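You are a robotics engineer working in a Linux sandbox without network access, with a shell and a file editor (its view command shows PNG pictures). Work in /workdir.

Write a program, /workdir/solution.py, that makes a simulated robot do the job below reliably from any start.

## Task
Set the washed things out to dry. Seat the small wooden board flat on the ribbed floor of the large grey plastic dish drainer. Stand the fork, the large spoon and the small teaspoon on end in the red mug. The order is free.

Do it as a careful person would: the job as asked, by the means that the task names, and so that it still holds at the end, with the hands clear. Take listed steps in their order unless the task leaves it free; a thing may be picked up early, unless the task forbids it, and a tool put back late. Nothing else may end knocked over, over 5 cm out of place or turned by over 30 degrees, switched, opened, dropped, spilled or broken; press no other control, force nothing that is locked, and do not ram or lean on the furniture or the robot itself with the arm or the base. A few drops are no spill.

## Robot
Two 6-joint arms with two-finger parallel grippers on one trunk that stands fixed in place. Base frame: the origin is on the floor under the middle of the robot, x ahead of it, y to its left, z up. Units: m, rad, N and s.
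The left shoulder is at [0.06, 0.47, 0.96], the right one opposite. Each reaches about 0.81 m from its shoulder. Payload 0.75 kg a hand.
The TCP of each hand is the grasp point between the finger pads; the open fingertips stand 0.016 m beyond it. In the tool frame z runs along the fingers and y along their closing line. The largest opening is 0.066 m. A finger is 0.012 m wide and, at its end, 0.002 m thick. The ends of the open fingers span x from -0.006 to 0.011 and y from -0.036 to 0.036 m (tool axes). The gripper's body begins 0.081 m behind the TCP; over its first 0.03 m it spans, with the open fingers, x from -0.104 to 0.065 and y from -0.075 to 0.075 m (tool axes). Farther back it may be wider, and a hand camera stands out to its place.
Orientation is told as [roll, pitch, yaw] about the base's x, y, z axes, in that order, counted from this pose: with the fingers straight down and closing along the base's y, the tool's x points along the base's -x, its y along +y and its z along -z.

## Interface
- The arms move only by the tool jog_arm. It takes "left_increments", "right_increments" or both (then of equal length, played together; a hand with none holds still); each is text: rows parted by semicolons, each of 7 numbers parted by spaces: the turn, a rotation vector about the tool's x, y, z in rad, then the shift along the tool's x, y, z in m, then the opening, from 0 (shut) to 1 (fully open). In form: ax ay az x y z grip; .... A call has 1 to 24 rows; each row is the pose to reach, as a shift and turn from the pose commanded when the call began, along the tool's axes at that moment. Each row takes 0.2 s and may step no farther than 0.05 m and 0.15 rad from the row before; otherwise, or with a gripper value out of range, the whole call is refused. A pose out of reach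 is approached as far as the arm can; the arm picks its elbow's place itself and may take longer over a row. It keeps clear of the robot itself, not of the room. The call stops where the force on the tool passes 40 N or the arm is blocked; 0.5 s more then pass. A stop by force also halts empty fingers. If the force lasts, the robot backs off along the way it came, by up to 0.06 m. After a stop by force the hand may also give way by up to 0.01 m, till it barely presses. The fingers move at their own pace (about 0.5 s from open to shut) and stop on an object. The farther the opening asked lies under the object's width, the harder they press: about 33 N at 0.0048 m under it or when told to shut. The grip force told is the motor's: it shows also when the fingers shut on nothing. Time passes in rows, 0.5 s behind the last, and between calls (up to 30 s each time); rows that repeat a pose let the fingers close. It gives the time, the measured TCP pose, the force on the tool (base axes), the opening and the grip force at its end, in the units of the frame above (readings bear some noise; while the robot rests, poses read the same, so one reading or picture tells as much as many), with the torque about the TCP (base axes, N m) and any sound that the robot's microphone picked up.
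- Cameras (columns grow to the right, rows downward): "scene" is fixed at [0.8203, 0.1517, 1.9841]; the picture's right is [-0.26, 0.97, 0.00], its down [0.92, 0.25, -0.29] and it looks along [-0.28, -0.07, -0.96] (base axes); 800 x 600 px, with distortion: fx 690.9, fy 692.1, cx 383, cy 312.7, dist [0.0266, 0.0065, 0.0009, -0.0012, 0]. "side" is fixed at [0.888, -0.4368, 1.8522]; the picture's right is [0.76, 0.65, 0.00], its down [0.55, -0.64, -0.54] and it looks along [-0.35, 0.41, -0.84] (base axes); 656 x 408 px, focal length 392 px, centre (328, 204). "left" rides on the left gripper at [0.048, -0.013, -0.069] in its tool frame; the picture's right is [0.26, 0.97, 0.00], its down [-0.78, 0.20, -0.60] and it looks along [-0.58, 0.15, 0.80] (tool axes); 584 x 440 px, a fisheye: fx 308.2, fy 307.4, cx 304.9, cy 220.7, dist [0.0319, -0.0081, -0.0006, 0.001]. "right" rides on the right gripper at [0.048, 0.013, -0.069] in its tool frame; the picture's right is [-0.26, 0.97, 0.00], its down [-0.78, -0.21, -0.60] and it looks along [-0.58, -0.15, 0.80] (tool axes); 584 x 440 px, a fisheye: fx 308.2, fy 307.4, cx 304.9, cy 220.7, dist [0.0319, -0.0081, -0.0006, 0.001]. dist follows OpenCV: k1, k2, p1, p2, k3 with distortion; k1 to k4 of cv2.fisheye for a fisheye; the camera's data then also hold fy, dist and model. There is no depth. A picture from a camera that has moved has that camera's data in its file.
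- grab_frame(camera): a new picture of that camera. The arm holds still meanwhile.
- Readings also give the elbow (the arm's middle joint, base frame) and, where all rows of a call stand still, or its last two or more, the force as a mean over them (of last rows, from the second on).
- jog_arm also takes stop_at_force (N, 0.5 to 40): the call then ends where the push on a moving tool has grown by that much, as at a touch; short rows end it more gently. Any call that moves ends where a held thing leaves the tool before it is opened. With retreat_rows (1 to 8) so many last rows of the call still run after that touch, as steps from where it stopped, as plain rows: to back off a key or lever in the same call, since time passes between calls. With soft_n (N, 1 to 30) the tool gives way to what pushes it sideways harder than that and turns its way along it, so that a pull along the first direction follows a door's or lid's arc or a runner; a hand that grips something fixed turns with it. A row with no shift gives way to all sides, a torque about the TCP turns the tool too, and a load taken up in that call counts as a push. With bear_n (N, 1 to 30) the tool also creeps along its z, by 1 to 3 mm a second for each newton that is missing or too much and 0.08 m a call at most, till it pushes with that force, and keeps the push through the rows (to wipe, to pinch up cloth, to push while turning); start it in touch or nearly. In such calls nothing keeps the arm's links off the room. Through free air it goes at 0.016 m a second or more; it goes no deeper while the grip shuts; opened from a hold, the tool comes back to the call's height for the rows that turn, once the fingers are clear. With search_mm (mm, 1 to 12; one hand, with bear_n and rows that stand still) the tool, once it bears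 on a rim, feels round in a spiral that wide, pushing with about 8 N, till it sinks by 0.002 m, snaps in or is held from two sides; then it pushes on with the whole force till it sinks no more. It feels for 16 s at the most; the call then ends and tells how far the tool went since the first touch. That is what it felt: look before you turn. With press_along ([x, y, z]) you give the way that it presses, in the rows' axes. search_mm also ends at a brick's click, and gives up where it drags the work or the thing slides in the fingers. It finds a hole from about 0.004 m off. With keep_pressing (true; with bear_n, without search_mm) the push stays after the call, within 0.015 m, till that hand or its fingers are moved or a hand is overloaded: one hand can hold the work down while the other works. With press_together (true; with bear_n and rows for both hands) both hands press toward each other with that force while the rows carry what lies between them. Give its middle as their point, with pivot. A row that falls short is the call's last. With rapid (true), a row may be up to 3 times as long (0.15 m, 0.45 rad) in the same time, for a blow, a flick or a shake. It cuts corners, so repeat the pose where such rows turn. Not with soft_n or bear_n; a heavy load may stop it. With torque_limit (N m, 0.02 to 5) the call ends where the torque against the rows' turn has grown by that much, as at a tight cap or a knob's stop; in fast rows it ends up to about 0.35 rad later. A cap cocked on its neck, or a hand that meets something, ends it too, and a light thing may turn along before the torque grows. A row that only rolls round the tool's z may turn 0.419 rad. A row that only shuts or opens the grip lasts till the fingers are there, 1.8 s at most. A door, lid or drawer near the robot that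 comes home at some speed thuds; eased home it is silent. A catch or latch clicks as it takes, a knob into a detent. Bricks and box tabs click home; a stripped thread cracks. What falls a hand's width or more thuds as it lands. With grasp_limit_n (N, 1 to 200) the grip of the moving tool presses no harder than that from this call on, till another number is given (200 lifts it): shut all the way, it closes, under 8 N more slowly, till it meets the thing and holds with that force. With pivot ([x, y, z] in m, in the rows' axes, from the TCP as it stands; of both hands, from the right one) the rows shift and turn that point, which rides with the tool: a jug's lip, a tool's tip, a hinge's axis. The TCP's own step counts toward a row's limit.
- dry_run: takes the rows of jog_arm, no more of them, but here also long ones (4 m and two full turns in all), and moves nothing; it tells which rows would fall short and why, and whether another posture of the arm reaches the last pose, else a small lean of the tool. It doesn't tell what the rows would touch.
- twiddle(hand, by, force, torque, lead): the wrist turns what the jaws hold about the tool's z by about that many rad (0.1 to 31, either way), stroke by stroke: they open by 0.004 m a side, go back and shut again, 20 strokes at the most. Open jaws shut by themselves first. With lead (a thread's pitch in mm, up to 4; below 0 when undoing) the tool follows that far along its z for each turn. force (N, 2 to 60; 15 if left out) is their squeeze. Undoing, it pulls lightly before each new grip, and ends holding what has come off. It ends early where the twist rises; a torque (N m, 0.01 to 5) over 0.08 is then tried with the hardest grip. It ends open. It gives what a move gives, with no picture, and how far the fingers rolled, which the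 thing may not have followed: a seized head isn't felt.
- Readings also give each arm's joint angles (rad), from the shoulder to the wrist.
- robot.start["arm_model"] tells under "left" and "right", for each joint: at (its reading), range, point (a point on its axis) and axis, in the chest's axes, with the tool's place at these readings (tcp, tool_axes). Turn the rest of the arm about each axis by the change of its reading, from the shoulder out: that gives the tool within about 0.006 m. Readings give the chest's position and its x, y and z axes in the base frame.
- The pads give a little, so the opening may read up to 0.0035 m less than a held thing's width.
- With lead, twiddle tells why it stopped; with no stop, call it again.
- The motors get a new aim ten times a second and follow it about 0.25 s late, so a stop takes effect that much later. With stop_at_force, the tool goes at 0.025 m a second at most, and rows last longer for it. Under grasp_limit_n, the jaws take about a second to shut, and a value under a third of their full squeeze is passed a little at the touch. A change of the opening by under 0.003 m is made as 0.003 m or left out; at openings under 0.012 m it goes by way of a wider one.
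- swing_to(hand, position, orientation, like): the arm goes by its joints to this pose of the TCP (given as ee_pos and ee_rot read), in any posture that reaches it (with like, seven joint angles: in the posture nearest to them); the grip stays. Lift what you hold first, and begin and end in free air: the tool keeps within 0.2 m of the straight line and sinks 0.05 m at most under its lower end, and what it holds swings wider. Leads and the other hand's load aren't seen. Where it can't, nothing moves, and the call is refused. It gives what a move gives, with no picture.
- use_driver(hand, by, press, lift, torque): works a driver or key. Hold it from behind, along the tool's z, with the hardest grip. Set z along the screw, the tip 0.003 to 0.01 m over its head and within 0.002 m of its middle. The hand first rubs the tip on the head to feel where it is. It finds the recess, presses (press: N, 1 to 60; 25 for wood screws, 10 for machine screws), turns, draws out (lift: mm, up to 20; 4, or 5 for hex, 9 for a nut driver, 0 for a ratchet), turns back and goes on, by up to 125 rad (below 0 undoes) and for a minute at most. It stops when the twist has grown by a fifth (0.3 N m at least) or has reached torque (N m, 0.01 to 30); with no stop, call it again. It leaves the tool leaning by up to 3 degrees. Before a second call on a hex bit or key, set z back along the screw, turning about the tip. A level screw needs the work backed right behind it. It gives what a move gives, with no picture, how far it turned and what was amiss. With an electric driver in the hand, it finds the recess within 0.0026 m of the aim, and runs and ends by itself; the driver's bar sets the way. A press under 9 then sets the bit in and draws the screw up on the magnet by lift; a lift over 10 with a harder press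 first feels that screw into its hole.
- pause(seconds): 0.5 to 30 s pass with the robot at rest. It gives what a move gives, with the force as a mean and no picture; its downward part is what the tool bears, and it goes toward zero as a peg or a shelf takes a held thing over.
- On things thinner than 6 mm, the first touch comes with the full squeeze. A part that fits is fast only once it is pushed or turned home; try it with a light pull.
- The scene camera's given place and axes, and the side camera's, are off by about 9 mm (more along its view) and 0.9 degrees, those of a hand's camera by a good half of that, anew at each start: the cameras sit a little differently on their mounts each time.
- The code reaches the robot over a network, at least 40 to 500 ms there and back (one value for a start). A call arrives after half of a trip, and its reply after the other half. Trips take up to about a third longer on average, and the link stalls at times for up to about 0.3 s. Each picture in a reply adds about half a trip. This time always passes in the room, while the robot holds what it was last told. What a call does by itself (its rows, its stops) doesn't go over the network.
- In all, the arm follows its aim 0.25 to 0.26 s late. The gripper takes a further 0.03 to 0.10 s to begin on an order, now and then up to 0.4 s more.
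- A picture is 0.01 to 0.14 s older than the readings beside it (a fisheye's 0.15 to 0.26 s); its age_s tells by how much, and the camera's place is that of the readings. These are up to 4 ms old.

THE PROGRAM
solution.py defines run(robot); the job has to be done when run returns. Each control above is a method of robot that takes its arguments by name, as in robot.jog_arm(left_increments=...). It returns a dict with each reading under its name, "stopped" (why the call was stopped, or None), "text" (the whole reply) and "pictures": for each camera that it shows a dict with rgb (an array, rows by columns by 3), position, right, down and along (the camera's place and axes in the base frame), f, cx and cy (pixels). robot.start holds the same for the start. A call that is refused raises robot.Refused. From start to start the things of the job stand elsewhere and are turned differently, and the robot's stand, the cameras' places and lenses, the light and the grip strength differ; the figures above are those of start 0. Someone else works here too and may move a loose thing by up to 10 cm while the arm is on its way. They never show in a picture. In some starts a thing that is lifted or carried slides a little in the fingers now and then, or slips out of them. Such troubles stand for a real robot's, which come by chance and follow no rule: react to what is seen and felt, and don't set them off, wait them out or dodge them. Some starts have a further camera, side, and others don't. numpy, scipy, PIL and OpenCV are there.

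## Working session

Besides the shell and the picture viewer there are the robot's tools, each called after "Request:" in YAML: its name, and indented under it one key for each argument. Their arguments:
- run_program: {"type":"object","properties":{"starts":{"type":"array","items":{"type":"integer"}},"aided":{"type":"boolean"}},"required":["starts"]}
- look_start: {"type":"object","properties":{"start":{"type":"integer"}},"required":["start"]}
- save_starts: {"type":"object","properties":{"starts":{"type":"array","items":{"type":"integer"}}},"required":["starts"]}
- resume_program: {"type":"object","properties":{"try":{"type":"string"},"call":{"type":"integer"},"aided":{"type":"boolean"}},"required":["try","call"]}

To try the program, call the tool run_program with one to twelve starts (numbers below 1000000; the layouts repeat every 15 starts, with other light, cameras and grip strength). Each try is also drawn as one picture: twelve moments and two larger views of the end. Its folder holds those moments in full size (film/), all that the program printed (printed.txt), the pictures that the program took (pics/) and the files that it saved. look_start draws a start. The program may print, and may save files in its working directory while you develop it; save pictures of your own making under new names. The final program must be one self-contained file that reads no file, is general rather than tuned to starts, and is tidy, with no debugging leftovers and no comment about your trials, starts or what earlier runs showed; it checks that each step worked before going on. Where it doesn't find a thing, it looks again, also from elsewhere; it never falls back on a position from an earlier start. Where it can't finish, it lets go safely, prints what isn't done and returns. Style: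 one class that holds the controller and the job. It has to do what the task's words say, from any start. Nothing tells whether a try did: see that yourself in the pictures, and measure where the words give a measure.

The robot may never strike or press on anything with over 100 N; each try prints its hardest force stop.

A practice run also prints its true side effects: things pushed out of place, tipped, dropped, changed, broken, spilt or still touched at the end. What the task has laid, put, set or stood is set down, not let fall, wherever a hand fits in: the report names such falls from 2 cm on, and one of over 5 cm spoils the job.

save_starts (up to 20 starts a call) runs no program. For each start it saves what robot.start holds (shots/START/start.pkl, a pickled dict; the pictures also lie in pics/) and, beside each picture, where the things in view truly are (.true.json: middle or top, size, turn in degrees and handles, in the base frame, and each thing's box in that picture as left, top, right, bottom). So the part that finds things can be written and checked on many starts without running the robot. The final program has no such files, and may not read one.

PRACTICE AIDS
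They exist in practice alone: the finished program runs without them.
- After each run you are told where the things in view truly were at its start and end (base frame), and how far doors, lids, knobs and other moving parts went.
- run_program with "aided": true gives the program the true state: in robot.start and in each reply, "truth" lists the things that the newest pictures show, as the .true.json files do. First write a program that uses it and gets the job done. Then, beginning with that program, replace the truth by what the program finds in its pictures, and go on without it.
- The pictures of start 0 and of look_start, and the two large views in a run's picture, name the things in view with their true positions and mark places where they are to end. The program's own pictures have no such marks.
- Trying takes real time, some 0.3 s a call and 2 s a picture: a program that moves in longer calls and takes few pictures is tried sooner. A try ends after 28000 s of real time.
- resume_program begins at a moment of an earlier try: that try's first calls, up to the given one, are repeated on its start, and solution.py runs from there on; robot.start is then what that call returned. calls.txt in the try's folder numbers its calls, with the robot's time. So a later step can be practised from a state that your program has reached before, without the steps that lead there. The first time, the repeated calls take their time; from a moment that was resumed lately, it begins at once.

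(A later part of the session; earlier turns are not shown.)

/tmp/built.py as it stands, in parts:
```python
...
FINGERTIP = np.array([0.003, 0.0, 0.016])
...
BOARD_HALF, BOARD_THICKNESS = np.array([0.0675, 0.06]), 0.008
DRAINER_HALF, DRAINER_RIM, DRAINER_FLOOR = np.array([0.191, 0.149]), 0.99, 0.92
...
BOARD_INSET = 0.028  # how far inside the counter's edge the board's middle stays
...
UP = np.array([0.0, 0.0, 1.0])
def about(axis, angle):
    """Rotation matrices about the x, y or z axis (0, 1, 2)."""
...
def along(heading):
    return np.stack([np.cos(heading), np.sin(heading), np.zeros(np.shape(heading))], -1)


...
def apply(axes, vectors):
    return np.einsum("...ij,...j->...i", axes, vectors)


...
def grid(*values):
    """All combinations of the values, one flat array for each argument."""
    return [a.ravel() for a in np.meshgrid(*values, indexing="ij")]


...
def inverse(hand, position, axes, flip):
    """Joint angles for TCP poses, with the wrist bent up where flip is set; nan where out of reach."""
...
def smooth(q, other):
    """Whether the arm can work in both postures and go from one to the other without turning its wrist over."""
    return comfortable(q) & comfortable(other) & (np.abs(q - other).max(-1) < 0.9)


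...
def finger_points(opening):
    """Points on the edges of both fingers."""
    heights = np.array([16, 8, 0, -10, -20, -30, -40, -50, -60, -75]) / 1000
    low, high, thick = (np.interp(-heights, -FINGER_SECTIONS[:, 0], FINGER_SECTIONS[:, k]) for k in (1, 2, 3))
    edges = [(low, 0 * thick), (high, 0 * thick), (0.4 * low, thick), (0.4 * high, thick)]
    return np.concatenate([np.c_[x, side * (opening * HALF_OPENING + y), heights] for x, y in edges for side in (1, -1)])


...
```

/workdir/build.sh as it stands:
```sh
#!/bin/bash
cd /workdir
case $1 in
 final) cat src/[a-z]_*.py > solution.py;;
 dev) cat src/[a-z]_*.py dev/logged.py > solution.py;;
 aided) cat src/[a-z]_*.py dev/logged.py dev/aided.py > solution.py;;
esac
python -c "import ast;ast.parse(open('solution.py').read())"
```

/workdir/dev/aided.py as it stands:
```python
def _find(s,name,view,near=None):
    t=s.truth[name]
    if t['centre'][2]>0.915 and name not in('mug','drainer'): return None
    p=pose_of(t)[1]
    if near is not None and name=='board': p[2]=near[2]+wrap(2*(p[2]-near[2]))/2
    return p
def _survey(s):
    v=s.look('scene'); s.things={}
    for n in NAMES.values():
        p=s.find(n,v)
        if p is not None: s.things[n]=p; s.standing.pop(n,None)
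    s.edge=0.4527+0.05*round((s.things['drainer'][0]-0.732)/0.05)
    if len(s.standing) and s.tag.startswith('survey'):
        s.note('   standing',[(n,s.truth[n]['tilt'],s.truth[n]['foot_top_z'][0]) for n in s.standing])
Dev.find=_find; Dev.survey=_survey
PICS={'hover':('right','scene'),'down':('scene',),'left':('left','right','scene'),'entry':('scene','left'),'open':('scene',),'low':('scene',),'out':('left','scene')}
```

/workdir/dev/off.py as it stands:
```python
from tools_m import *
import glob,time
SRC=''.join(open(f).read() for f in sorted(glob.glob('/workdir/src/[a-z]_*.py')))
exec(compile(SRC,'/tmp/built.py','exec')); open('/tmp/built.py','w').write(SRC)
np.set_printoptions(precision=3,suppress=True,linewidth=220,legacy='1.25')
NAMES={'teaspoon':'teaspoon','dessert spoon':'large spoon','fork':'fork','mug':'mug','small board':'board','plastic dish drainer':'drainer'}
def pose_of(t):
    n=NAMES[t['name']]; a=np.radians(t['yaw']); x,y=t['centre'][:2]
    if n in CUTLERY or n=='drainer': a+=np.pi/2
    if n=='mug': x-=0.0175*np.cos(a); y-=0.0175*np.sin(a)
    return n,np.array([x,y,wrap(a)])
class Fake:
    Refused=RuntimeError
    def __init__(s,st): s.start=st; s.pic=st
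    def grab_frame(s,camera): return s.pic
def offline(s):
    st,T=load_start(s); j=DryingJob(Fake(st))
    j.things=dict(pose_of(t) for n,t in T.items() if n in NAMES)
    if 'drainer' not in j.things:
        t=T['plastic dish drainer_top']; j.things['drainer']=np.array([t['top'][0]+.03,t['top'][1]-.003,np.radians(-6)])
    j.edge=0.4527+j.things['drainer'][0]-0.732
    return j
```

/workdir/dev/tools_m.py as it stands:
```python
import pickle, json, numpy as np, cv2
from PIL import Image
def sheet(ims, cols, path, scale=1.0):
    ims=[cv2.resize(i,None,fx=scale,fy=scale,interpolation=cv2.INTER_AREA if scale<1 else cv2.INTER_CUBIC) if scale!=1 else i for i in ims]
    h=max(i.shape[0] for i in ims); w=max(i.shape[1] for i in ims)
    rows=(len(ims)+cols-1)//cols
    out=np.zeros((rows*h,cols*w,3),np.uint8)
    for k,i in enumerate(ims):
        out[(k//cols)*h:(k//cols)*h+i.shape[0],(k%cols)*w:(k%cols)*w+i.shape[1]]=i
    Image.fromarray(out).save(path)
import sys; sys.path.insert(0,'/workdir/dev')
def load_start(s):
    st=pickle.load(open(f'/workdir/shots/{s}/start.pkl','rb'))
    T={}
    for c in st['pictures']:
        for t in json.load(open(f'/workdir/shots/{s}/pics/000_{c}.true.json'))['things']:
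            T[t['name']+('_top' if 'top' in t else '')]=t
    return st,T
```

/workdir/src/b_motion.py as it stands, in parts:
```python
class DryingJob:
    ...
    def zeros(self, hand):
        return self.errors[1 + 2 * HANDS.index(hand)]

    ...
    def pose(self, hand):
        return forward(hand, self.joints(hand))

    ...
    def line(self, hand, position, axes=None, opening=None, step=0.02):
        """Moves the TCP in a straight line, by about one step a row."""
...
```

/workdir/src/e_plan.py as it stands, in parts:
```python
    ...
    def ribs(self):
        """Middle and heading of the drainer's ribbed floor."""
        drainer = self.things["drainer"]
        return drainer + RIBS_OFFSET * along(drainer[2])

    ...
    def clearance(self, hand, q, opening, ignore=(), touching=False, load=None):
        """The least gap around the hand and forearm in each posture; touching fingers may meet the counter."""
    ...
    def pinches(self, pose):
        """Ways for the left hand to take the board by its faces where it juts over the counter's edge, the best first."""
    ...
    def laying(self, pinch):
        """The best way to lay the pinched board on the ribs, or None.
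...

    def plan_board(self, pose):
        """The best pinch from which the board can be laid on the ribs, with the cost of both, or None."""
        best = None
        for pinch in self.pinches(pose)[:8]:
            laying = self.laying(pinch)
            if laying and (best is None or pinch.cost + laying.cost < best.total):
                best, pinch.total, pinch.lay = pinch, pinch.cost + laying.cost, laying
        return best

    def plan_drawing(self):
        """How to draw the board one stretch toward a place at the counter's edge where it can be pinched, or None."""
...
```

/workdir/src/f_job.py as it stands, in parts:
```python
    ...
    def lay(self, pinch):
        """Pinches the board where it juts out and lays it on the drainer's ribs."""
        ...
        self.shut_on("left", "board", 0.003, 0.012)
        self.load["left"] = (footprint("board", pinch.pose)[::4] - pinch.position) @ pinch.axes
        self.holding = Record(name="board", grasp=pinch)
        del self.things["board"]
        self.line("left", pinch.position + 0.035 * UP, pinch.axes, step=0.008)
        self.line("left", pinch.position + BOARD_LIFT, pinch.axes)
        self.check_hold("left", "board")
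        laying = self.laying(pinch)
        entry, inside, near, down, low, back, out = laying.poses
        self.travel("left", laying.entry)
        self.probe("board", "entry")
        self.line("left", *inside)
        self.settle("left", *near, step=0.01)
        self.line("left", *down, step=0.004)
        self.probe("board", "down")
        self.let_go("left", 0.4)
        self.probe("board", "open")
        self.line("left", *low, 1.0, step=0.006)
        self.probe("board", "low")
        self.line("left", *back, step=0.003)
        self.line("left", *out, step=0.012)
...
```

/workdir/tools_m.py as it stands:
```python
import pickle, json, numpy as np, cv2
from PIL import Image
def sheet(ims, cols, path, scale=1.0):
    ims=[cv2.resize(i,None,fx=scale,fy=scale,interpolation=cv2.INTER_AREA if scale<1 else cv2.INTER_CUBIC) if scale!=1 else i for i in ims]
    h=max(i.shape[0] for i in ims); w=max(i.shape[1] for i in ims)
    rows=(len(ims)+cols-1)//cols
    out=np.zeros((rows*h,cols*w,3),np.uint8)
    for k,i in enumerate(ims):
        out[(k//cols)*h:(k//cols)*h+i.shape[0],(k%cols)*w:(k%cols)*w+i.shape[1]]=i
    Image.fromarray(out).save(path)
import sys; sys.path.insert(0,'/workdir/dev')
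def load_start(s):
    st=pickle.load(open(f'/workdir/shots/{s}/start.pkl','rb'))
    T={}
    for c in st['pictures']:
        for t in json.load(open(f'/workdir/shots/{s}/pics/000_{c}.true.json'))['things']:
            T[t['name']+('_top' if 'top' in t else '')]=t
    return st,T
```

```bash
cd /workdir; cat > t_.py <<'E'
import tools_m
from off import *
for s in range(15):
    j=offline(s); pose=j.things['board']
    place=np.array([j.edge+BOARD_INSET,pose[1],pose[2]])
    P=j.pinches(place)
    print(s,pose,len(P),P[0].kind if P else None, j.laying(P[0]).kind if P and j.laying(P[0]) else None)
E
python t_.py; cat runs/011*/printed.txt | head -80
```

```text
0 [0.521 0.016 0.105] 157 (0.0, 0.0, -1.5707963267948966, 1, 0.026, 0.012436430951641986) None
1 [0.538 0.039 2.793] 170 (0.0, 0.0, -1.5707963267948966, 1, 0.026, 0.008603102759335512) None
2 [ 0.524  0.042 -0.524] 112 (-0.012, 0.0, -1.5707963267948966, 1, 0.026, 0.008962625693786783) None
3 [0.557 0.042 1.239] 131 (-0.024, 0.0, -1.5707963267948966, 1, 0.026, 0.009682290196148413) None
4 [0.562 0.092 1.78 ] 151 (0.012, 0.0, 1.5707963267948966, 1, 0.026, 0.006296576879038174) None
5 [ 0.577 -0.07   3.072] 128 (0.0, 0.0, -1.5707963267948966, 1, 0.026, 0.012910612769573782) None
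6 [0.52  0.008 1.588] 168 (0.0, 0.0, 1.5707963267948966, 1, 0.02585518032708142, 0.006017452406437307) None
7 [0.537 0.062 1.728] 159 (0.012, 0.0, 1.5707963267948966, 1, 0.026, 0.006363575905435792) None
8 [0.535 0.094 1.326] 156 (-0.012, 0.0, -1.5707963267948966, 1, 0.025956448613476166, 0.006241921895599689) None
9 [ 0.515  0.086 -0.105] 212 (0.0, 0.0, -1.5707963267948966, 1, 0.026, 0.012540959414909736) None
10 [0.533 0.031 2.426] 66 (-0.024, 0.0, 1.5707963267948966, 1, 0.026, 0.009340316327148712) None
11 [ 0.525  0.037 -2.618] 73 (0.012, -0.17, -1.5707963267948966, 1, 0.026, 0.009295057258359218) None
12 [ 0.579  0.076 -2.548] 67 (0.012, -0.17, 1.5707963267948966, 0, 0.026, 0.008090234940954733) None
13 [0.523 0.025 2.635] 120 (-0.012, 0.0, -1.5707963267948966, 1, 0.026, 0.00950734966443268) None
14 [ 0.575  0.103 -0.07 ] 208 (0.0, 0.0, -1.5707963267948966, 1, 0.026, 0.012910612769573782) None
pressed [0.5264 0.0125 0.9061] [11.9, -13.3, 14.3] [-0.     -0.0003 -0.0056  0.0006 -0.0046 -0.0031]
   TRUTH small board {'centre': [0.521, 0.016, 0.904], 'yaw': 6.0, 'tilt': 0, 'foot_top_z': [0.9, 0.908]}
dragged [0.5062 0.0415 0.9069] [5.4, -7.2, 0.2] [-0.0044  0.0335 -0.0094 -0.0029 -0.0016  0.0002]
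   TRUTH small board {'centre': [0.517, 0.021, 0.904], 'yaw': 5.0, 'tilt': 0, 'foot_top_z': [0.9, 0.908]}
turned [0.5065 0.0447 0.9063] [-13.6, 16.9, 1.5] [0.0007 0.0011 0.0012 0.0007 0.0052 0.0038]
   TRUTH small board {'centre': [0.517, 0.022, 0.904], 'yaw': 5.0, 'tilt': 0, 'foot_top_z': [0.9, 0.908]}
up [0.5048 0.045  0.9305] [-0.9, 0.6, -10.5] [ 0.0007  0.0503  0.0113 -0.0054  0.0043  0.0111]
   TRUTH small board {'centre': [0.517, 0.022, 0.904], 'yaw': 5.0, 'tilt': 0, 'foot_top_z': [0.9, 0.908]}
t: 33.1
left_ee_pos: [0.5211, 0.008, 0.9305]
left_ee_rot: [-0.03, -0.654, -0.423]
left_contact_force: [10.3, -12.7, 12.6]
left_mean force: [-1.14, 1.26, 5.64]
left_ft_torque: [0.4, 0.3, 0.21]
left_wid
bear [0.524  0.0171 0.9068] [10.3, -12.7, 12.6] [ 0.0015  0.014   0.0239  0.0116 -0.0392 -0.0078]
   TRUTH small board {'centre': [0.517, 0.022, 0.904], 'yaw': 5.0, 'tilt': 0, 'foot_top_z': [0.9, 0.908]}
beardrag [0.4963 0.018  0.9072] [17.4, -17.0, 9.3] [ 0.0135 -0.098   0.2299 -0.1604 -0.1962  0.3042]
   TRUTH small board {'centre': [0.494, 0.022, 0.904], 'yaw': -1.0, 'tilt': 0, 'foot_top_z': [0.9, 0.908]}
off [0.445  0.0617 0.996 ] [15.5, -16.2, 1.5] [ 0.0041  0.0463  0.     -0.0009 -0.0034  0.0011]
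   TRUTH small board {'centre': [0.488, 0.024, 0.904], 'yaw': 0.0, 'tilt': 0, 'foot_top_z': [0.9, 0.908]}
bite 0.02150000000000002
at pinch [0.44   0.0335 0.905 ] [-8.2, 16.5, 5.9] [-0.0051 -0.0007  0.0221 -0.0108 -0.0025 -0.0018]
   TRUTH small board {'centre': [0.488, 0.024, 0.904], 'yaw': 0.0, 'tilt': 0, 'foot_top_z': [0.9, 0.908]}
w 0.0071 33.0
   TRUTH small board {'centre': [0.488, 0.024, 0.905], 'yaw': 0.0, 'tilt': 1, 'foot_top_z': [0.9, 0.91]}
   TRUTH small board {'centre': [0.49, 0.024, 0.92], 'yaw': 0.0, 'tilt': 2, 'foot_top_z': [0.914, 0.927]}
   TRUTH small board {'centre': [0.518, 0.023, 1.058], 'yaw': 0.0, 'tilt': 2, 'foot_top_z': [1.05, 1.065]}
[-0.3755  0.0993  1.8465 -1.2899 -0.2736  2.7734]
   TRUTH small board {'centre': [0.662, 0.31, 1.067], 'yaw': -7.0, 'tilt': 17, 'foot_top_z': [1.044, 1.091]}
[-0.3005  0.3843  1.3215  0.3161  0.5344  1.1784]
   TRUTH small board {'centre': [0.722, 0.31, 1.017], 'yaw': -7.0, 'tilt': 37, 'foot_top_z': [0.973, 1.061]}
[-0.2845  0.5443  1.0575  0.1711  0.8044  1.3144]
   TRUTH small board {'centre': [0.732, 0.308, 0.981], 'yaw': -7.0, 'tilt': 47, 'foot_top_z': [0.928, 1.034]}
down [0.6963 0.3248 1.0056] [15.0, -4.9, 6.9] [-0.0008  0.019  -0.0058 -0.0004 -0.0035  0.0058]
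   TRUTH small board {'centre': [0.735, 0.309, 0.97], 'yaw': -7.0, 'tilt': 45, 'foot_top_z': [0.92, 1.02]}
   TRUTH small board {'centre': [0.735, 0.309, 0.968], 'yaw': -7.0, 'tilt': 42, 'foot_top_z': [0.92, 1.016]}
   TRUTH small board {'centre': [0.734, 0.31, 0.964], 'yaw': -7.0, 'tilt': 37, 'foot_top_z': [0.92, 1.008]}
   TRUTH small board {'centre': [0.734, 0.31, 0.961], 'yaw': -7.0, 'tilt': 34, 'foot_top_z': [0.92, 1.003]}
33 [ 0.0014  0.0013 -0.0041] [22.5, -6.2, 0.6]
   TRUTH small board {'centre': [0.732, 0.31, 0.924], 'yaw': -7.0, 'tilt': 0, 'foot_top_z': [0.92, 0.928]}
25 [-0.0004 -0.0014 -0.0027] [-26.5, 8.0, -6.0]
   TRUTH small board {'centre': [0.732, 0.31, 0.924], 'yaw': -7.0, 'tilt': 0, 'foot_top_z': [0.92, 0.928]}
18 [-0.0016 -0.0007 -0.0016] [-26.3, 7.6, -7.5]
   TRUTH small board {'centre': [0.732, 0.31, 0.924], 'yaw': -7.0, 'tilt': 0, 'foot_top_z': [0.92, 0.928]}
12 [-0.0003 -0.0012 -0.0014] [-25.5, 7.2, -4.9]
   TRUTH small board {'centre': [0.732, 0.31, 0.924], 'yaw': -7.0, 'tilt': 0, 'foot_top_z': [0.92, 0.928]}
7 [-0.002  -0.0001  0.0003] [-29.9, 8.2, -6.5]
   TRUTH small board {'centre': [0.732, 0.31, 0.924], 'yaw': -7.0, 'tilt': 0, 'foot_top_z': [0.92, 0.928]}
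   TRUTH small board {'centre': [0.732, 0.31, 0.924], 'yaw': -7.0, 'tilt': 0, 'foot_top_z': [0.92, 0.928]}
   TRUTH small board {'centre': [0.732, 0.31, 0.924], 'yaw': -7.0, 'tilt': 0, 'foot_top_z': [0.92, 0.928]}
   TRUTH small board {'centre': [0.732, 0.31, 0.924], 'yaw': -7.0, 'tilt': 0, 'foot_top_z': [0.92, 0.928]}
   TRUTH plastic dish drainer {'centre': [0.732, 0.312, 0.949], 'yaw': -96.0, 'tilt': 0, 'foot_top_z': [0.908, 0.99]}
```

```bash
cd /workdir; cat > t_.py <<'E'
import tools_m
from off import *
j=offline(0); pose=j.things['board']
place=np.array([j.edge+BOARD_INSET,pose[1],pose[2]])
pinch=j.pinches(place)[0]; self=j
ribs, (place, grip), half = self.ribs(), pinch.on_board, pinch.half
print(ribs,place,grip,half)
turned, slope, steeper, flip = grid([0.], (0.68, 0.8, 0.92), (0.15, 0.3, 0.45), (0, 1))
level, ahead = about(2, ribs[2] + turned), along(ribs[2] + turned)
foot = np.r_[ribs[:2], DRAINER_FLOOR] + ahead * (half - 0.008)
poses = []
for angle, rise, short in ((0.4 * slope, 0.1, 0.03), (slope - 0.1, 0.045, 0), (slope, 0.01, 0), (slope, -0.001, 0)):
    board = level @ about(1, angle)
    poses.append((foot + rise * UP - short * ahead + board @ (place + [-half, 0, BOARD_THICKNESS / 2]), board @ grip))
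axes, fingers = level @ about(1, slope + steeper) @ grip, finger_points(1.0)
low = (foot + level @ [0.014 - 2 * half, (place + grip @ FINGERTIP)[1], 0.005]
       - apply(axes, fingers[np.argmin(axes[:, 2] @ fingers.T, -1)]))
poses += [(low + way, axes) for way in (0, -0.024 * ahead, 0.06 * UP - 0.03 * ahead)]
q = np.array([inverse("left", *pose, flip) for pose in poses])
for k in range(len(slope)):
    print(slope[k],steeper[k],flip[k],smooth(q[1:,k],q[:-1,k])*1,j.clearance('left',q[:4,k],.45,('board',)),j.clearance('left',q[4:,k],1,('board',)))
print(q[:,8]); print(q[:,9]); print([p[0][8] for p in poses])
E
python t_.py
```

```text
[ 0.702  0.315 -0.105] [-0.058  0.003  0.   ] [[-0. -0.  1.]
 [-1.  0.  0.]
 [-0. -1. -0.]] 0.0675
0.68 0.15 0 [0 1 1 1 1 1] [0.031 0.028 0.014 0.003] [-0.014 -0.012  0.011]
0.68 0.15 1 [0 1 1 0 0 0] [0.031 0.028 0.014 0.003] [-0.014 -0.012  0.011]
0.68 0.3 0 [0 1 1 1 1 1] [0.031 0.028 0.014 0.003] [-0.007 -0.015  0.014]
0.68 0.3 1 [0 1 1 0 0 0] [0.031 0.028 0.014 0.003] [-0.007 -0.015  0.014]
0.68 0.45 0 [0 1 1 1 1 1] [0.031 0.028 0.014 0.003] [ 0.004 -0.01   0.017]
0.68 0.45 1 [0 1 1 0 0 0] [0.031 0.028 0.014 0.003] [ 0.004 -0.01   0.017]
0.8 0.15 0 [0 1 1 1 1 1] [0.038 0.045 0.037 0.027] [-0.01  -0.014  0.014]
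0.8 0.15 1 [0 0 0 0 0 0] [0.038 0.045 0.037 0.027] [-0.01  -0.014  0.014]
0.8 0.3 0 [0 1 1 1 1 1] [0.038 0.045 0.037 0.027] [ 0.002 -0.012  0.016]
0.8 0.3 1 [0 0 0 0 0 0] [0.038 0.045 0.037 0.027] [ 0.002 -0.012  0.016]
0.8 0.45 0 [0 1 1 0 0 0] [0.038 0.045 0.037 0.027] [ 0.011 -0.004  0.019]
0.8 0.45 1 [0 0 0 0 0 0] [0.038 0.045 0.037 0.027] [ 0.011 -0.004  0.019]
0.92 0.15 0 [0 1 1 1 1 1] [0.045 0.045 0.045 0.045] [-0.001 -0.013  0.016]
0.92 0.15 1 [0 0 0 0 0 0] [0.045 0.045 0.045 0.045] [-0.001 -0.013  0.016]
0.92 0.3 0 [0 1 1 0 0 1] [0.045 0.045 0.045 0.045] [ 0.009 -0.005  0.019]
0.92 0.3 1 [0 0 0 0 0 0] [0.045 0.045 0.045 0.045] [ 0.009 -0.005  0.019]
0.92 0.45 0 [0 1 1 0 0 0] [0.045 0.045 0.045 0.045] [  nan 0.003   nan]
0.92 0.45 1 [0 0 0 0 0 0] [0.045 0.045 0.045 0.045] [  nan 0.003   nan]
[[-0.324  0.174  1.805  1.937  0.223  2.697]
 [-0.282  0.421  1.255  0.236  0.615 -1.88 ]
 [-0.274  0.511  1.148  0.178  0.727 -1.826]
 [-0.274  0.516  1.177  0.185  0.694 -1.835]
 [-0.271  0.681  0.961  0.087  1.036 -1.764]
 [-0.279  0.579  1.14   0.096  0.96  -1.781]
 [-0.281  0.538  1.009  0.088  1.131 -1.766]]
[[-0.324  0.174  1.805 -1.205 -0.223 -0.445]
 [-0.282  0.421  1.255 -2.906 -0.615  1.262]
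 [-0.274  0.511  1.148 -2.964 -0.727  1.315]
 [-0.274  0.516  1.177 -2.957 -0.694  1.306]
 [-0.271  0.681  0.961 -3.054 -1.036  1.378]
 [-0.279  0.579  1.14  -3.046 -0.96   1.36 ]
 [-0.281  0.538  1.009 -3.054 -1.131  1.376]]
[array([0.615, 0.327, 1.063]), array([0.669, 0.322, 1.049]), array([0.678, 0.321, 1.022]), array([0.678, 0.321, 1.011]), array([0.666, 0.317, 0.956]), array([0.642, 0.32 , 0.956]), array([0.636, 0.321, 1.016])]
```

```bash
cd /workdir; cat > t_.py <<'E'
import tools_m
from off import *
ims=[]
for s in (0,3):
    st,T=load_start(s)
    for c in ('scene','side','left'):
        if c in st['pictures']:
            im=st['pictures'][c]['rgb']
            import json
            tt=[t for t in json.load(open(f'/workdir/shots/{s}/pics/000_{c}.true.json'))['things'] if 'drainer' in t['name']]
            print(s,c,tt)
            if tt:
                l,t,r,b=tt[0]['box']; crop=im[max(t-15,0):b+15,max(l-15,0):r+15]; k=560/max(crop.shape[:2])
                ims.append(cv2.resize(crop,None,fx=k,fy=k,interpolation=cv2.INTER_CUBIC))
sheet(ims,3,'pics/dr.png')
E
python t_.py; ls runs/011*/pics
```

```text
0 scene [{'name': 'plastic dish drainer', 'top': [0.702, 0.315, 0.92], 'size': [0.2, 0.25], 'yaw': -96.0}, {'name': 'plastic dish drainer', 'centre': [0.732, 0.312, 0.949], 'size': [0.298, 0.382, 0.082], 'yaw': -96.0, 'tilt': 0, 'foot_top_z': [0.908, 0.99], 'box': [353, 327, 644, 630]}]
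000_left.json
000_left.png
000_right.json
000_right.png
000_scene.json
000_scene.png
000_side.json
000_side.png
006_side.json
006_side.png
009_side.json
009_side.png
013_side.json
013_side.png
016_side.json
016_side.png
021_side.json
021_side.png
023_side.json
023_side.png
028_left.json
028_left.png
029_side.json
029_side.png
034_left.json
034_left.png
037_left.json
037_left.png
038_side.json
038_side.png
040_side.json
040_side.png
041_left.json
041_left.png
044_side.json
044_side.png
046_side.json
046_side.png
047_left.json
047_left.png
050_side.json
050_side.png
051_left.json
051_left.png
055_side.json
055_side.png
057_left.json
057_left.png
060_side.json
060_side.png
063_side.json
063_side.png
064_left.json
064_left.png
066_side.json
066_side.png
068_side.json
068_side.png
071_side.json
071_side.png
072_left.json
072_left.png
074_side.json
074_side.png
077_side.json
077_side.png
079_side.json
079_side.png
081_side.json
081_side.png
084_side.json
084_side.png
085_left.json
085_left.png
088_side.json
088_side.png
090_side.json
090_side.png
092_side.json
092_side.png
093_left.json
093_left.png
094_scene.json
094_scene.pngTraceback (most recent call last):
  File "/workdir/t_.py", line 13, in <module>
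    l,t,r,b=tt[0]['box']; crop=im[max(t-15,0):b+15,max(l-15,0):r+15]; k=560/max(crop.shape[:2])
            ~~~~~^^^^^^^
KeyError: 'box'
```

View /workdir/pics/dr.png

```text
The path /workdir/pics/dr.png does not exist. Please provide a valid path.
```

```bash
cd /workdir; sed -i "s/if 'drainer' in t\['name'\]\]/if 'drainer' in t['name'] and 'box' in t]/; s/print(s,c,tt)/pass/" t_.py; python t_.py; python - <<'E'
from tools_m import *
import glob
d=glob.glob('runs/011*')[0]+'/pics/'
sheet([np.array(Image.open(d+n+'.png').convert('RGB')) for n in ('057_left','064_left','072_left','085_left','093_left','085_left')],3,'pics/dr2.png')
E
```

```text
(no output)
```

View /workdir/pics/dr.png

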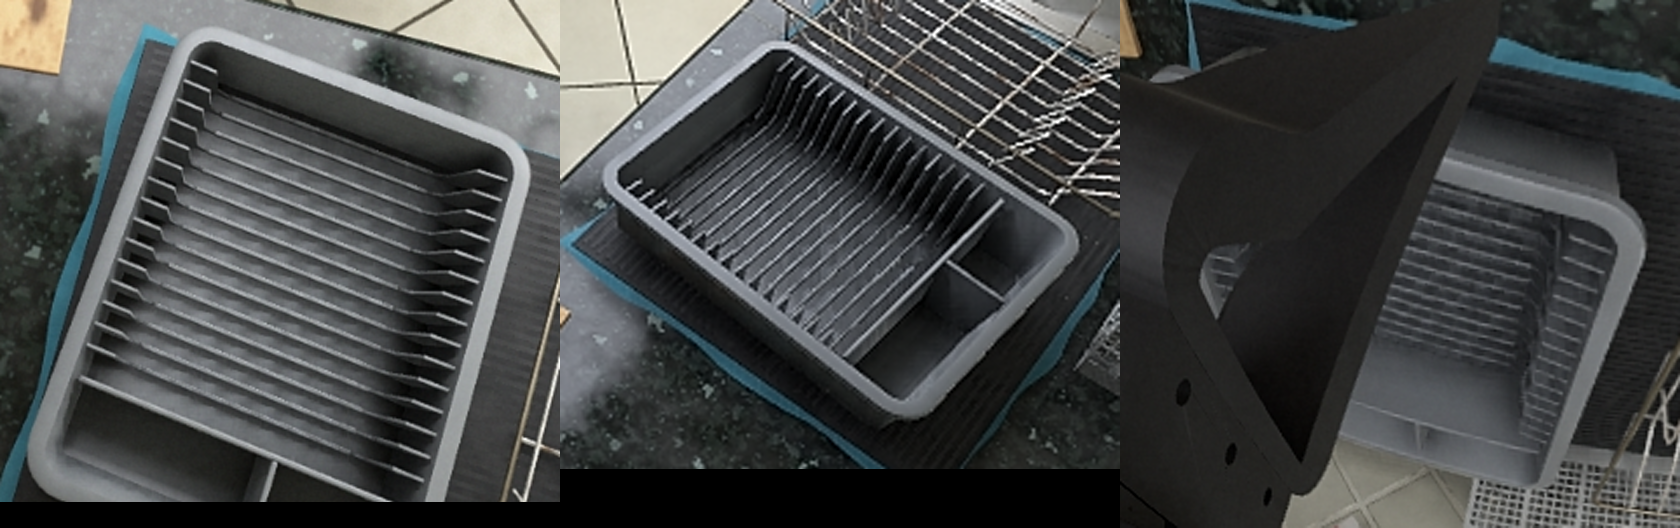

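View /workdir/pics/dr2.png

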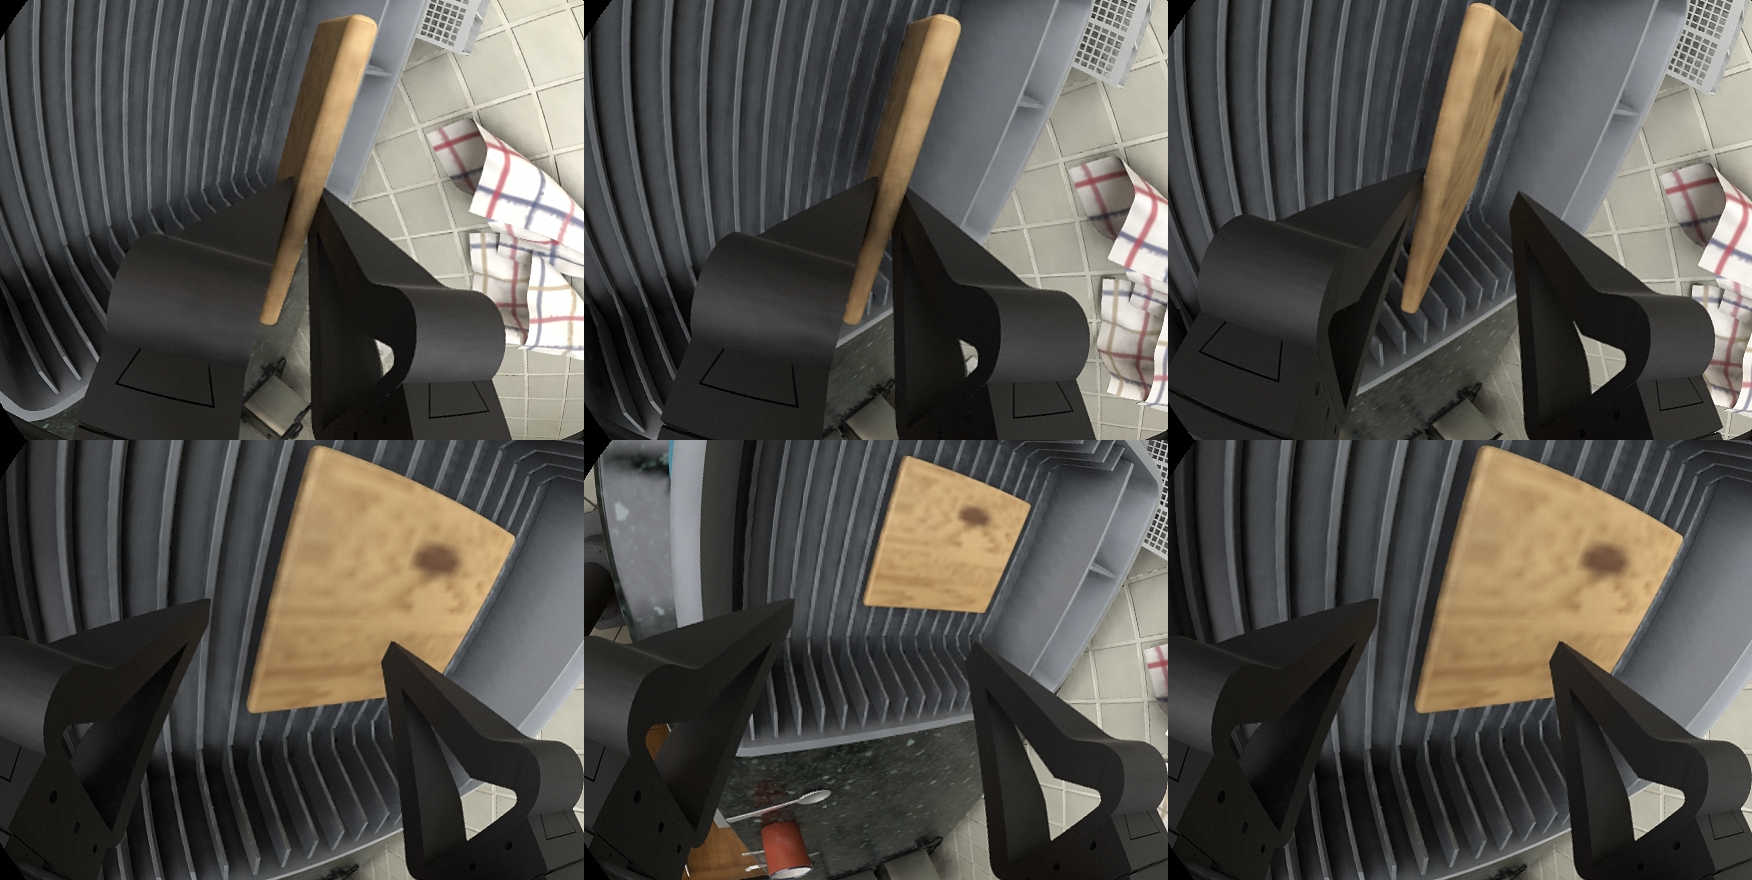

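```bash
cd /workdir; python - <<'E'
import re
s=open('src/e_plan.py').read()
a=s.index('        ribs, (place, grip), half = self.ribs(), pinch.on_board, pinch.half')
b=s.index('    def plan_board')
s=s[:a]+'''        ribs, (place, grip), half = self.ribs(), pinch.on_board, pinch.half
        turned, beyond, slope, steeper, height = grid(np.arange(-2, 3) * 0.2, np.arange(-2, 3) * 0.01, (0.68, 0.8),
                                                      (0.15, 0.3, 0.45), (0.008, 0.018, 0.028))
        level, ahead = about(2, ribs[2] + turned), along(ribs[2] + turned)
        foot = np.r_[ribs[:2], DRAINER_FLOOR] + ahead * (half + beyond)[:, None]
        board = level @ about(1, slope)
        down = foot + board @ (place + [-half, 0, BOARD_THICKNESS / 2])
        poses = [(down + way, board @ grip) for way in (0.1 * UP - 0.03 * ahead, 0.012 * UP, 0)]
        axes, fingers = level @ about(1, slope + steeper) @ grip, finger_points(1.0)
        low = (foot + level @ [0.016 - 2 * half, (place + grip @ FINGERTIP)[1], 0] + np.outer(height, UP)
               - apply(axes, fingers[np.argmin(axes[:, 2] @ fingers.T, -1)]))
        poses += [(low + way, axes) for way in (0, -0.02 * ahead, 0.07 * UP - 0.03 * ahead)]
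        q = np.array([inverse("left", *pose, False) for pose in poses])
        cost = np.abs(turned) + 20 * np.abs(beyond + 0.01) + 15 * height + 0.08 * np.abs(q[0] - pinch.back).sum(-1)
        fits = np.flatnonzero(smooth(q[1:], q[:-1]).all(0))
        gap = np.zeros(len(slope))
        gap[fits] = self.clearance("left", q[4, fits], 1.0, ("board",))
        fits = fits[np.argsort(cost[fits] + 150 * np.maximum(0.008 - gap[fits], 0))[:20]]
        ways = np.array([q[0], q[2], (q[2] + q[3]) / 2, q[3], q[4], q[5]])
        gap = np.zeros(len(slope))
        gap[fits] = self.clearance("left", ways[:, fits], 1.0, ("board",)).min(0)
        cost = np.where(gap > 0.002, cost + 150 * np.maximum(0.008 - gap, 0), np.inf)
        k = np.argmin(cost)
        return None if np.isinf(cost[k]) else Record(cost=cost[k], entry=q[0, k], poses=[(p[k], a[k]) for p, a in poses],
                                                     kind=(turned[k], beyond[k], slope[k], steeper[k], height[k], gap[k]))

'''+s[b:]
open('src/e_plan.py','w').write(s)
s=open('src/f_job.py').read()
s=s.replace("entry, inside, near, down, low, back, out = laying.poses","_, near, down, low, back, out = laying.poses").replace('''        self.line("left", *inside)\n''','')
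open('src/f_job.py','w').write(s)
E
cat > t_.py <<'E'
import tools_m
from off import *
f=lambda k: tuple(round(float(x),3) for x in k)
for s in range(15):
    j=offline(s); pose=j.things['board']; t=time.time()
    p=j.plan_drawing(); t=time.time()-t
    place=np.array([j.edge+BOARD_INSET,pose[1],pose[2]])
    P=j.plan_board(place)
    print(s,'%.1fs'%t,(p.hand,p.shift,f(p.kind)) if p else None,(f(P.kind),f(P.lay.kind),round(P.total,2)) if P else None)
E
python t_.py
```

```text
0 1.1s ('left', array([-0.044,  0.   ,  0.   ]), (0.0, 0.0, 0.51, 0.0, 0.038)) ((0.0, 0.0, 1.571, 1.0, 0.026, 0.013), (-0.4, 0.0, 0.8, 0.3, 0.028, 0.009), 1.66)
1 1.1s ('left', array([-0.061,  0.   ,  0.   ]), (0.0, 0.0, 0.51, 0.0, 0.034)) ((0.0, -0.17, -1.571, 1.0, 0.026, 0.008), (0.0, 0.01, 0.8, 0.3, 0.028, 0.009), 1.49)
2 1.4s ('left', array([-0.047,  0.   ,  0.   ]), (0.0, 0.0, 0.425, 0.0, 0.038)) ((-0.012, -0.17, 1.571, 1.0, 0.026, 0.008), (0.0, 0.01, 0.8, 0.3, 0.028, 0.009), 1.61)
3 0.8s ('left', array([-0.07,  0.  ,  0.  ]), (0.0, 0.0, 0.595, 0.0, 0.024)) ((-0.012, -0.17, -1.571, 1.0, 0.026, 0.006), (0.0, 0.0, 0.8, 0.3, 0.028, 0.009), 1.63)
4 0.9s ('left', array([-0.07,  0.  ,  0.  ]), (0.0, 0.0, 0.425, 0.0, 0.036)) ((0.012, 0.0, 1.571, 1.0, 0.026, 0.006), (0.0, 0.0, 0.8, 0.3, 0.028, 0.01), 1.66)
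5 0.7s ('right', array([-0.07,  0.  ,  0.  ]), (0.0, 0.0, 0.595, 0.0, 0.038)) ((0.0, 0.0, -1.571, 1.0, 0.026, 0.013), (-0.4, 0.0, 0.68, 0.3, 0.028, 0.003), 2.43)
6 0.9s ('left', array([-0.043,  0.   ,  0.   ]), (1.0, 0.0, 0.425, 0.0, 0.037)) ((0.0, 0.0, 1.571, 0.0, 0.026, 0.006), (0.0, 0.0, 0.8, 0.3, 0.028, 0.01), 1.5)
7 0.8s ('left', array([-0.06,  0.  ,  0.  ]), (0.0, 0.0, 0.425, 0.0, 0.038)) ((0.012, 0.0, 1.571, 1.0, 0.026, 0.006), (0.0, 0.0, 0.8, 0.3, 0.028, 0.01), 1.65)
8 0.9s ('left', array([-0.058,  0.   ,  0.   ]), (0.0, 0.0, 0.34, 0.0, 0.038)) ((-0.012, 0.0, -1.571, 1.0, 0.026, 0.006), (0.0, 0.0, 0.8, 0.3, 0.028, 0.01), 1.55)
9 1.1s ('left', array([-0.038,  0.   ,  0.   ]), (1.0, 0.0, 0.17, 0.0, 0.026)) ((0.0, 0.0, -1.571, 1.0, 0.026, 0.013), (0.0, 0.01, 0.8, 0.3, 0.028, 0.011), 1.45)
10 0.9s ('left', array([-0.056,  0.   ,  0.   ]), (0.0, 0.0, 0.51, 0.0, 0.038)) ((-0.024, 0.0, 1.571, 1.0, 0.026, 0.009), (-0.2, 0.01, 0.8, 0.3, 0.028, 0.008), 1.78)
11 1.0s ('left', array([-0.048,  0.   ,  0.   ]), (0.0, 0.0, 0.51, 0.0, 0.037)) ((0.012, -0.17, -1.571, 1.0, 0.026, 0.009), (0.0, 0.01, 0.8, 0.3, 0.028, 0.009), 1.92)
12 0.9s ('left', array([-0.07,  0.  ,  0.  ]), (0.0, 0.0, 0.51, 0.0, 0.038)) ((0.012, -0.17, 1.571, 0.0, 0.026, 0.008), (0.0, 0.01, 0.8, 0.3, 0.028, 0.009), 1.89)
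13 0.8s ('left', array([-0.046,  0.   ,  0.   ]), (0.0, 0.0, 0.51, 0.0, 0.038)) ((-0.012, -0.17, 1.571, 1.0, 0.026, 0.009), (0.0, 0.01, 0.8, 0.3, 0.028, 0.009), 1.62)
14 0.7s ('left', array([-0.048,  0.   ,  0.   ]), (0.0, 0.0, 0.425, 0.0, 0.031)) ((0.0, 0.0, -1.571, 1.0, 0.026, 0.013), (0.0, 0.02, 0.68, 0.15, 0.028, 0.003), 2.43)
```

```bash
cd /workdir; ./build.sh aided
```

```text
(no output)
```

Request:
run_program:
  starts: [0]
  aided: true

```text
start 0: the program crashed; ended at 110 s after 63 calls; force stops 0; side effects: sandwich board is still touched; picture: runs/013_start0/film.png
truly, at the start (base frame, m): small board middle [0.521, 0.016, 0.904], turned 6.0 degrees; plastic dish drainer top [0.702, 0.315, 0.92], turned -96.0 degrees; teaspoon middle [0.51, -0.32, 0.904], turned -90.0 degrees; fork middle [0.519, -0.438, 0.904], turned 92.0 degrees; dessert spoon middle [0.555, -0.104, 0.904], turned -78.0 degrees; mug middle [0.539, -0.226, 0.946], turned -109.0 degrees; dishwasher power button middle [0.404, -0.225, 0.776], slid to -0.0 (shut 0.0, open 0.003); dishwasher start button middle [0.407, -0.18, 0.753], slid to -0.0 (shut 0.0, open 0.003); dishwasher half load button middle [0.409, -0.142, 0.753], slid to -0.0 (shut 0.0, open 0.003); dishwasher cancel button middle [0.412, -0.105, 0.753], slid to -0.0 (shut 0.0, open 0.003); plastic dish drainer middle [0.732, 0.312, 0.949], turned -96.0 degrees; draining mat middle [0.755, 0.46, 0.906], turned -92.0 degrees; drip towel middle [0.755, 0.46, 0.902], turned -92.0 degrees; wire dish rack middle [0.732, 0.668, 0.948], turned -96.0 degrees; dishwasher programme dial middle [0.414, 0.02, 0.772], turned to -0.0 degrees (shut 0.0, open 120.0)
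truly, at the end (base frame, m): small board middle [0.551, 0.018, 1.025], turned 6.0 degrees; plastic dish drainer top [0.702, 0.315, 0.92], turned -96.0 degrees; teaspoon middle [0.51, -0.32, 0.904], turned -90.0 degrees; fork middle [0.519, -0.438, 0.904], turned 92.0 degrees; dessert spoon middle [0.555, -0.104, 0.904], turned -78.0 degrees; mug middle [0.539, -0.226, 0.946], turned -109.0 degrees; dishwasher programme dial middle [0.414, 0.02, 0.772], turned to -0.0 degrees (shut 0.0, open 120.0); dishwasher cancel button middle [0.412, -0.105, 0.753], slid to -0.0 (shut 0.0, open 0.003); dishwasher half load button middle [0.409, -0.142, 0.753], slid to -0.0 (shut 0.0, open 0.003); mixer bottle middle [0.237, -0.786, 1.056], turned -140.0 degrees; dishwasher start button middle [0.407, -0.18, 0.753], slid to -0.0 (shut 0.0, open 0.003); dishwasher power button middle [0.404, -0.225, 0.776], slid to -0.0 (shut 0.0, open 0.003); plastic dish drainer middle [0.732, 0.312, 0.949], turned -96.0 degrees; mixer bottle middle [0.347, -0.838, 1.056], turned -152.0 degrees; sports bottle cap middle [0.546, -0.785, 1.106], turned 150.0 degrees; sports bottle cap middle [0.487, -0.821, 1.106], turned -145.0 degrees
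truly, parts that move: dishwasher power button slides from 0 (shut) to 3 (open) mm: -0 at the start, -0 to -0 on the way, -0 at the end; dishwasher start button slides from 0 (shut) to 3 (open) mm: -0 at the start, -0 to -0 on the way, -0 at the end; dishwasher half load button slides from 0 (shut) to 3 (open) mm: -0 at the start, -0 to -0 on the way, -0 at the end; dishwasher cancel button slides from 0 (shut) to 3 (open) mm: -0 at the start, -0 to -0 on the way, -0 at the end; dishwasher programme dial turns from 0 (shut) to 120 (open) degrees: -0 at the start, -0 to -0 on the way, -0 at the end
Trying anew: swing_to was refused: it found no way there; nothing moved
Traceback (most recent call last):
  File "solution.py", line 1092, in run
    try: j.run()
         ~~~~~^^
  File "solution.py", line 1033, in run
    self.withdraw()
    ~~~~~~~~~~~~~^^
  File "solution.py", line 1017, in withdraw
    self.give_back(hand)
    ~~~~~~~~~~~~~~^^^^^^
  File "solution.py", line 1026, in give_back
    self.put_down(self.holding.grasp)
    ~~~~~~~~~~~~~^^^^^^^^^^^^^^^^^^^^
  File "solution.py", line 1085, in g
    try: return f(s,*a,**k)
                ~^^^^^^^^^^
  File "solution.py", line 882, in put_down
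    self.travel("right", place.hover)
                         ^^^^^^^^^^^
AttributeError: 'types.SimpleNamespace' object has no attribute 'hover'
```

```bash
cd /workdir; cat runs/013_start0/notes.txt; ls runs/013_start0; tail -12 runs/013_start0/calls.txt | cut -c1-400
```

```text
2 3s calibrate 
36 66s survey 
37 66s draw board (0.0, 0.0, 0.51, 0.0, 0.038)
51 91s survey 
52 91s lay  (0.024, 0.0, 1.571, 1.0, 0.024, 0.006)
62 110s SETBACK in lay swing_to was refused: it found no way there; nothing moved
62 110s put_down  (0.024, 0.0, 1.571, 1.0, 0.024, 0.006)
62 110s END cpu 12 [ 0.076 -0.085  0.147  0.776 -0.375  2.352] [ 1.028  0.044  0.109 -1.7    1.383  3.061]
calls.txt
film
film.png
log.pkl
notes.txt
pics
printed.txt
solution.py
51 91.0 s swing_to
52 91.4 s grab_frame
53 93.4 s jog_arm
54 98.1 s swing_to
55 99.3 s swing_to
56 100.6 s jog_arm
57 101.0 s grab_frame
58 103.4 s jog_arm
59 103.8 s grab_frame
60 105.6 s jog_arm
61 107.7 s jog_arm
62 109.9 s jog_arm
```

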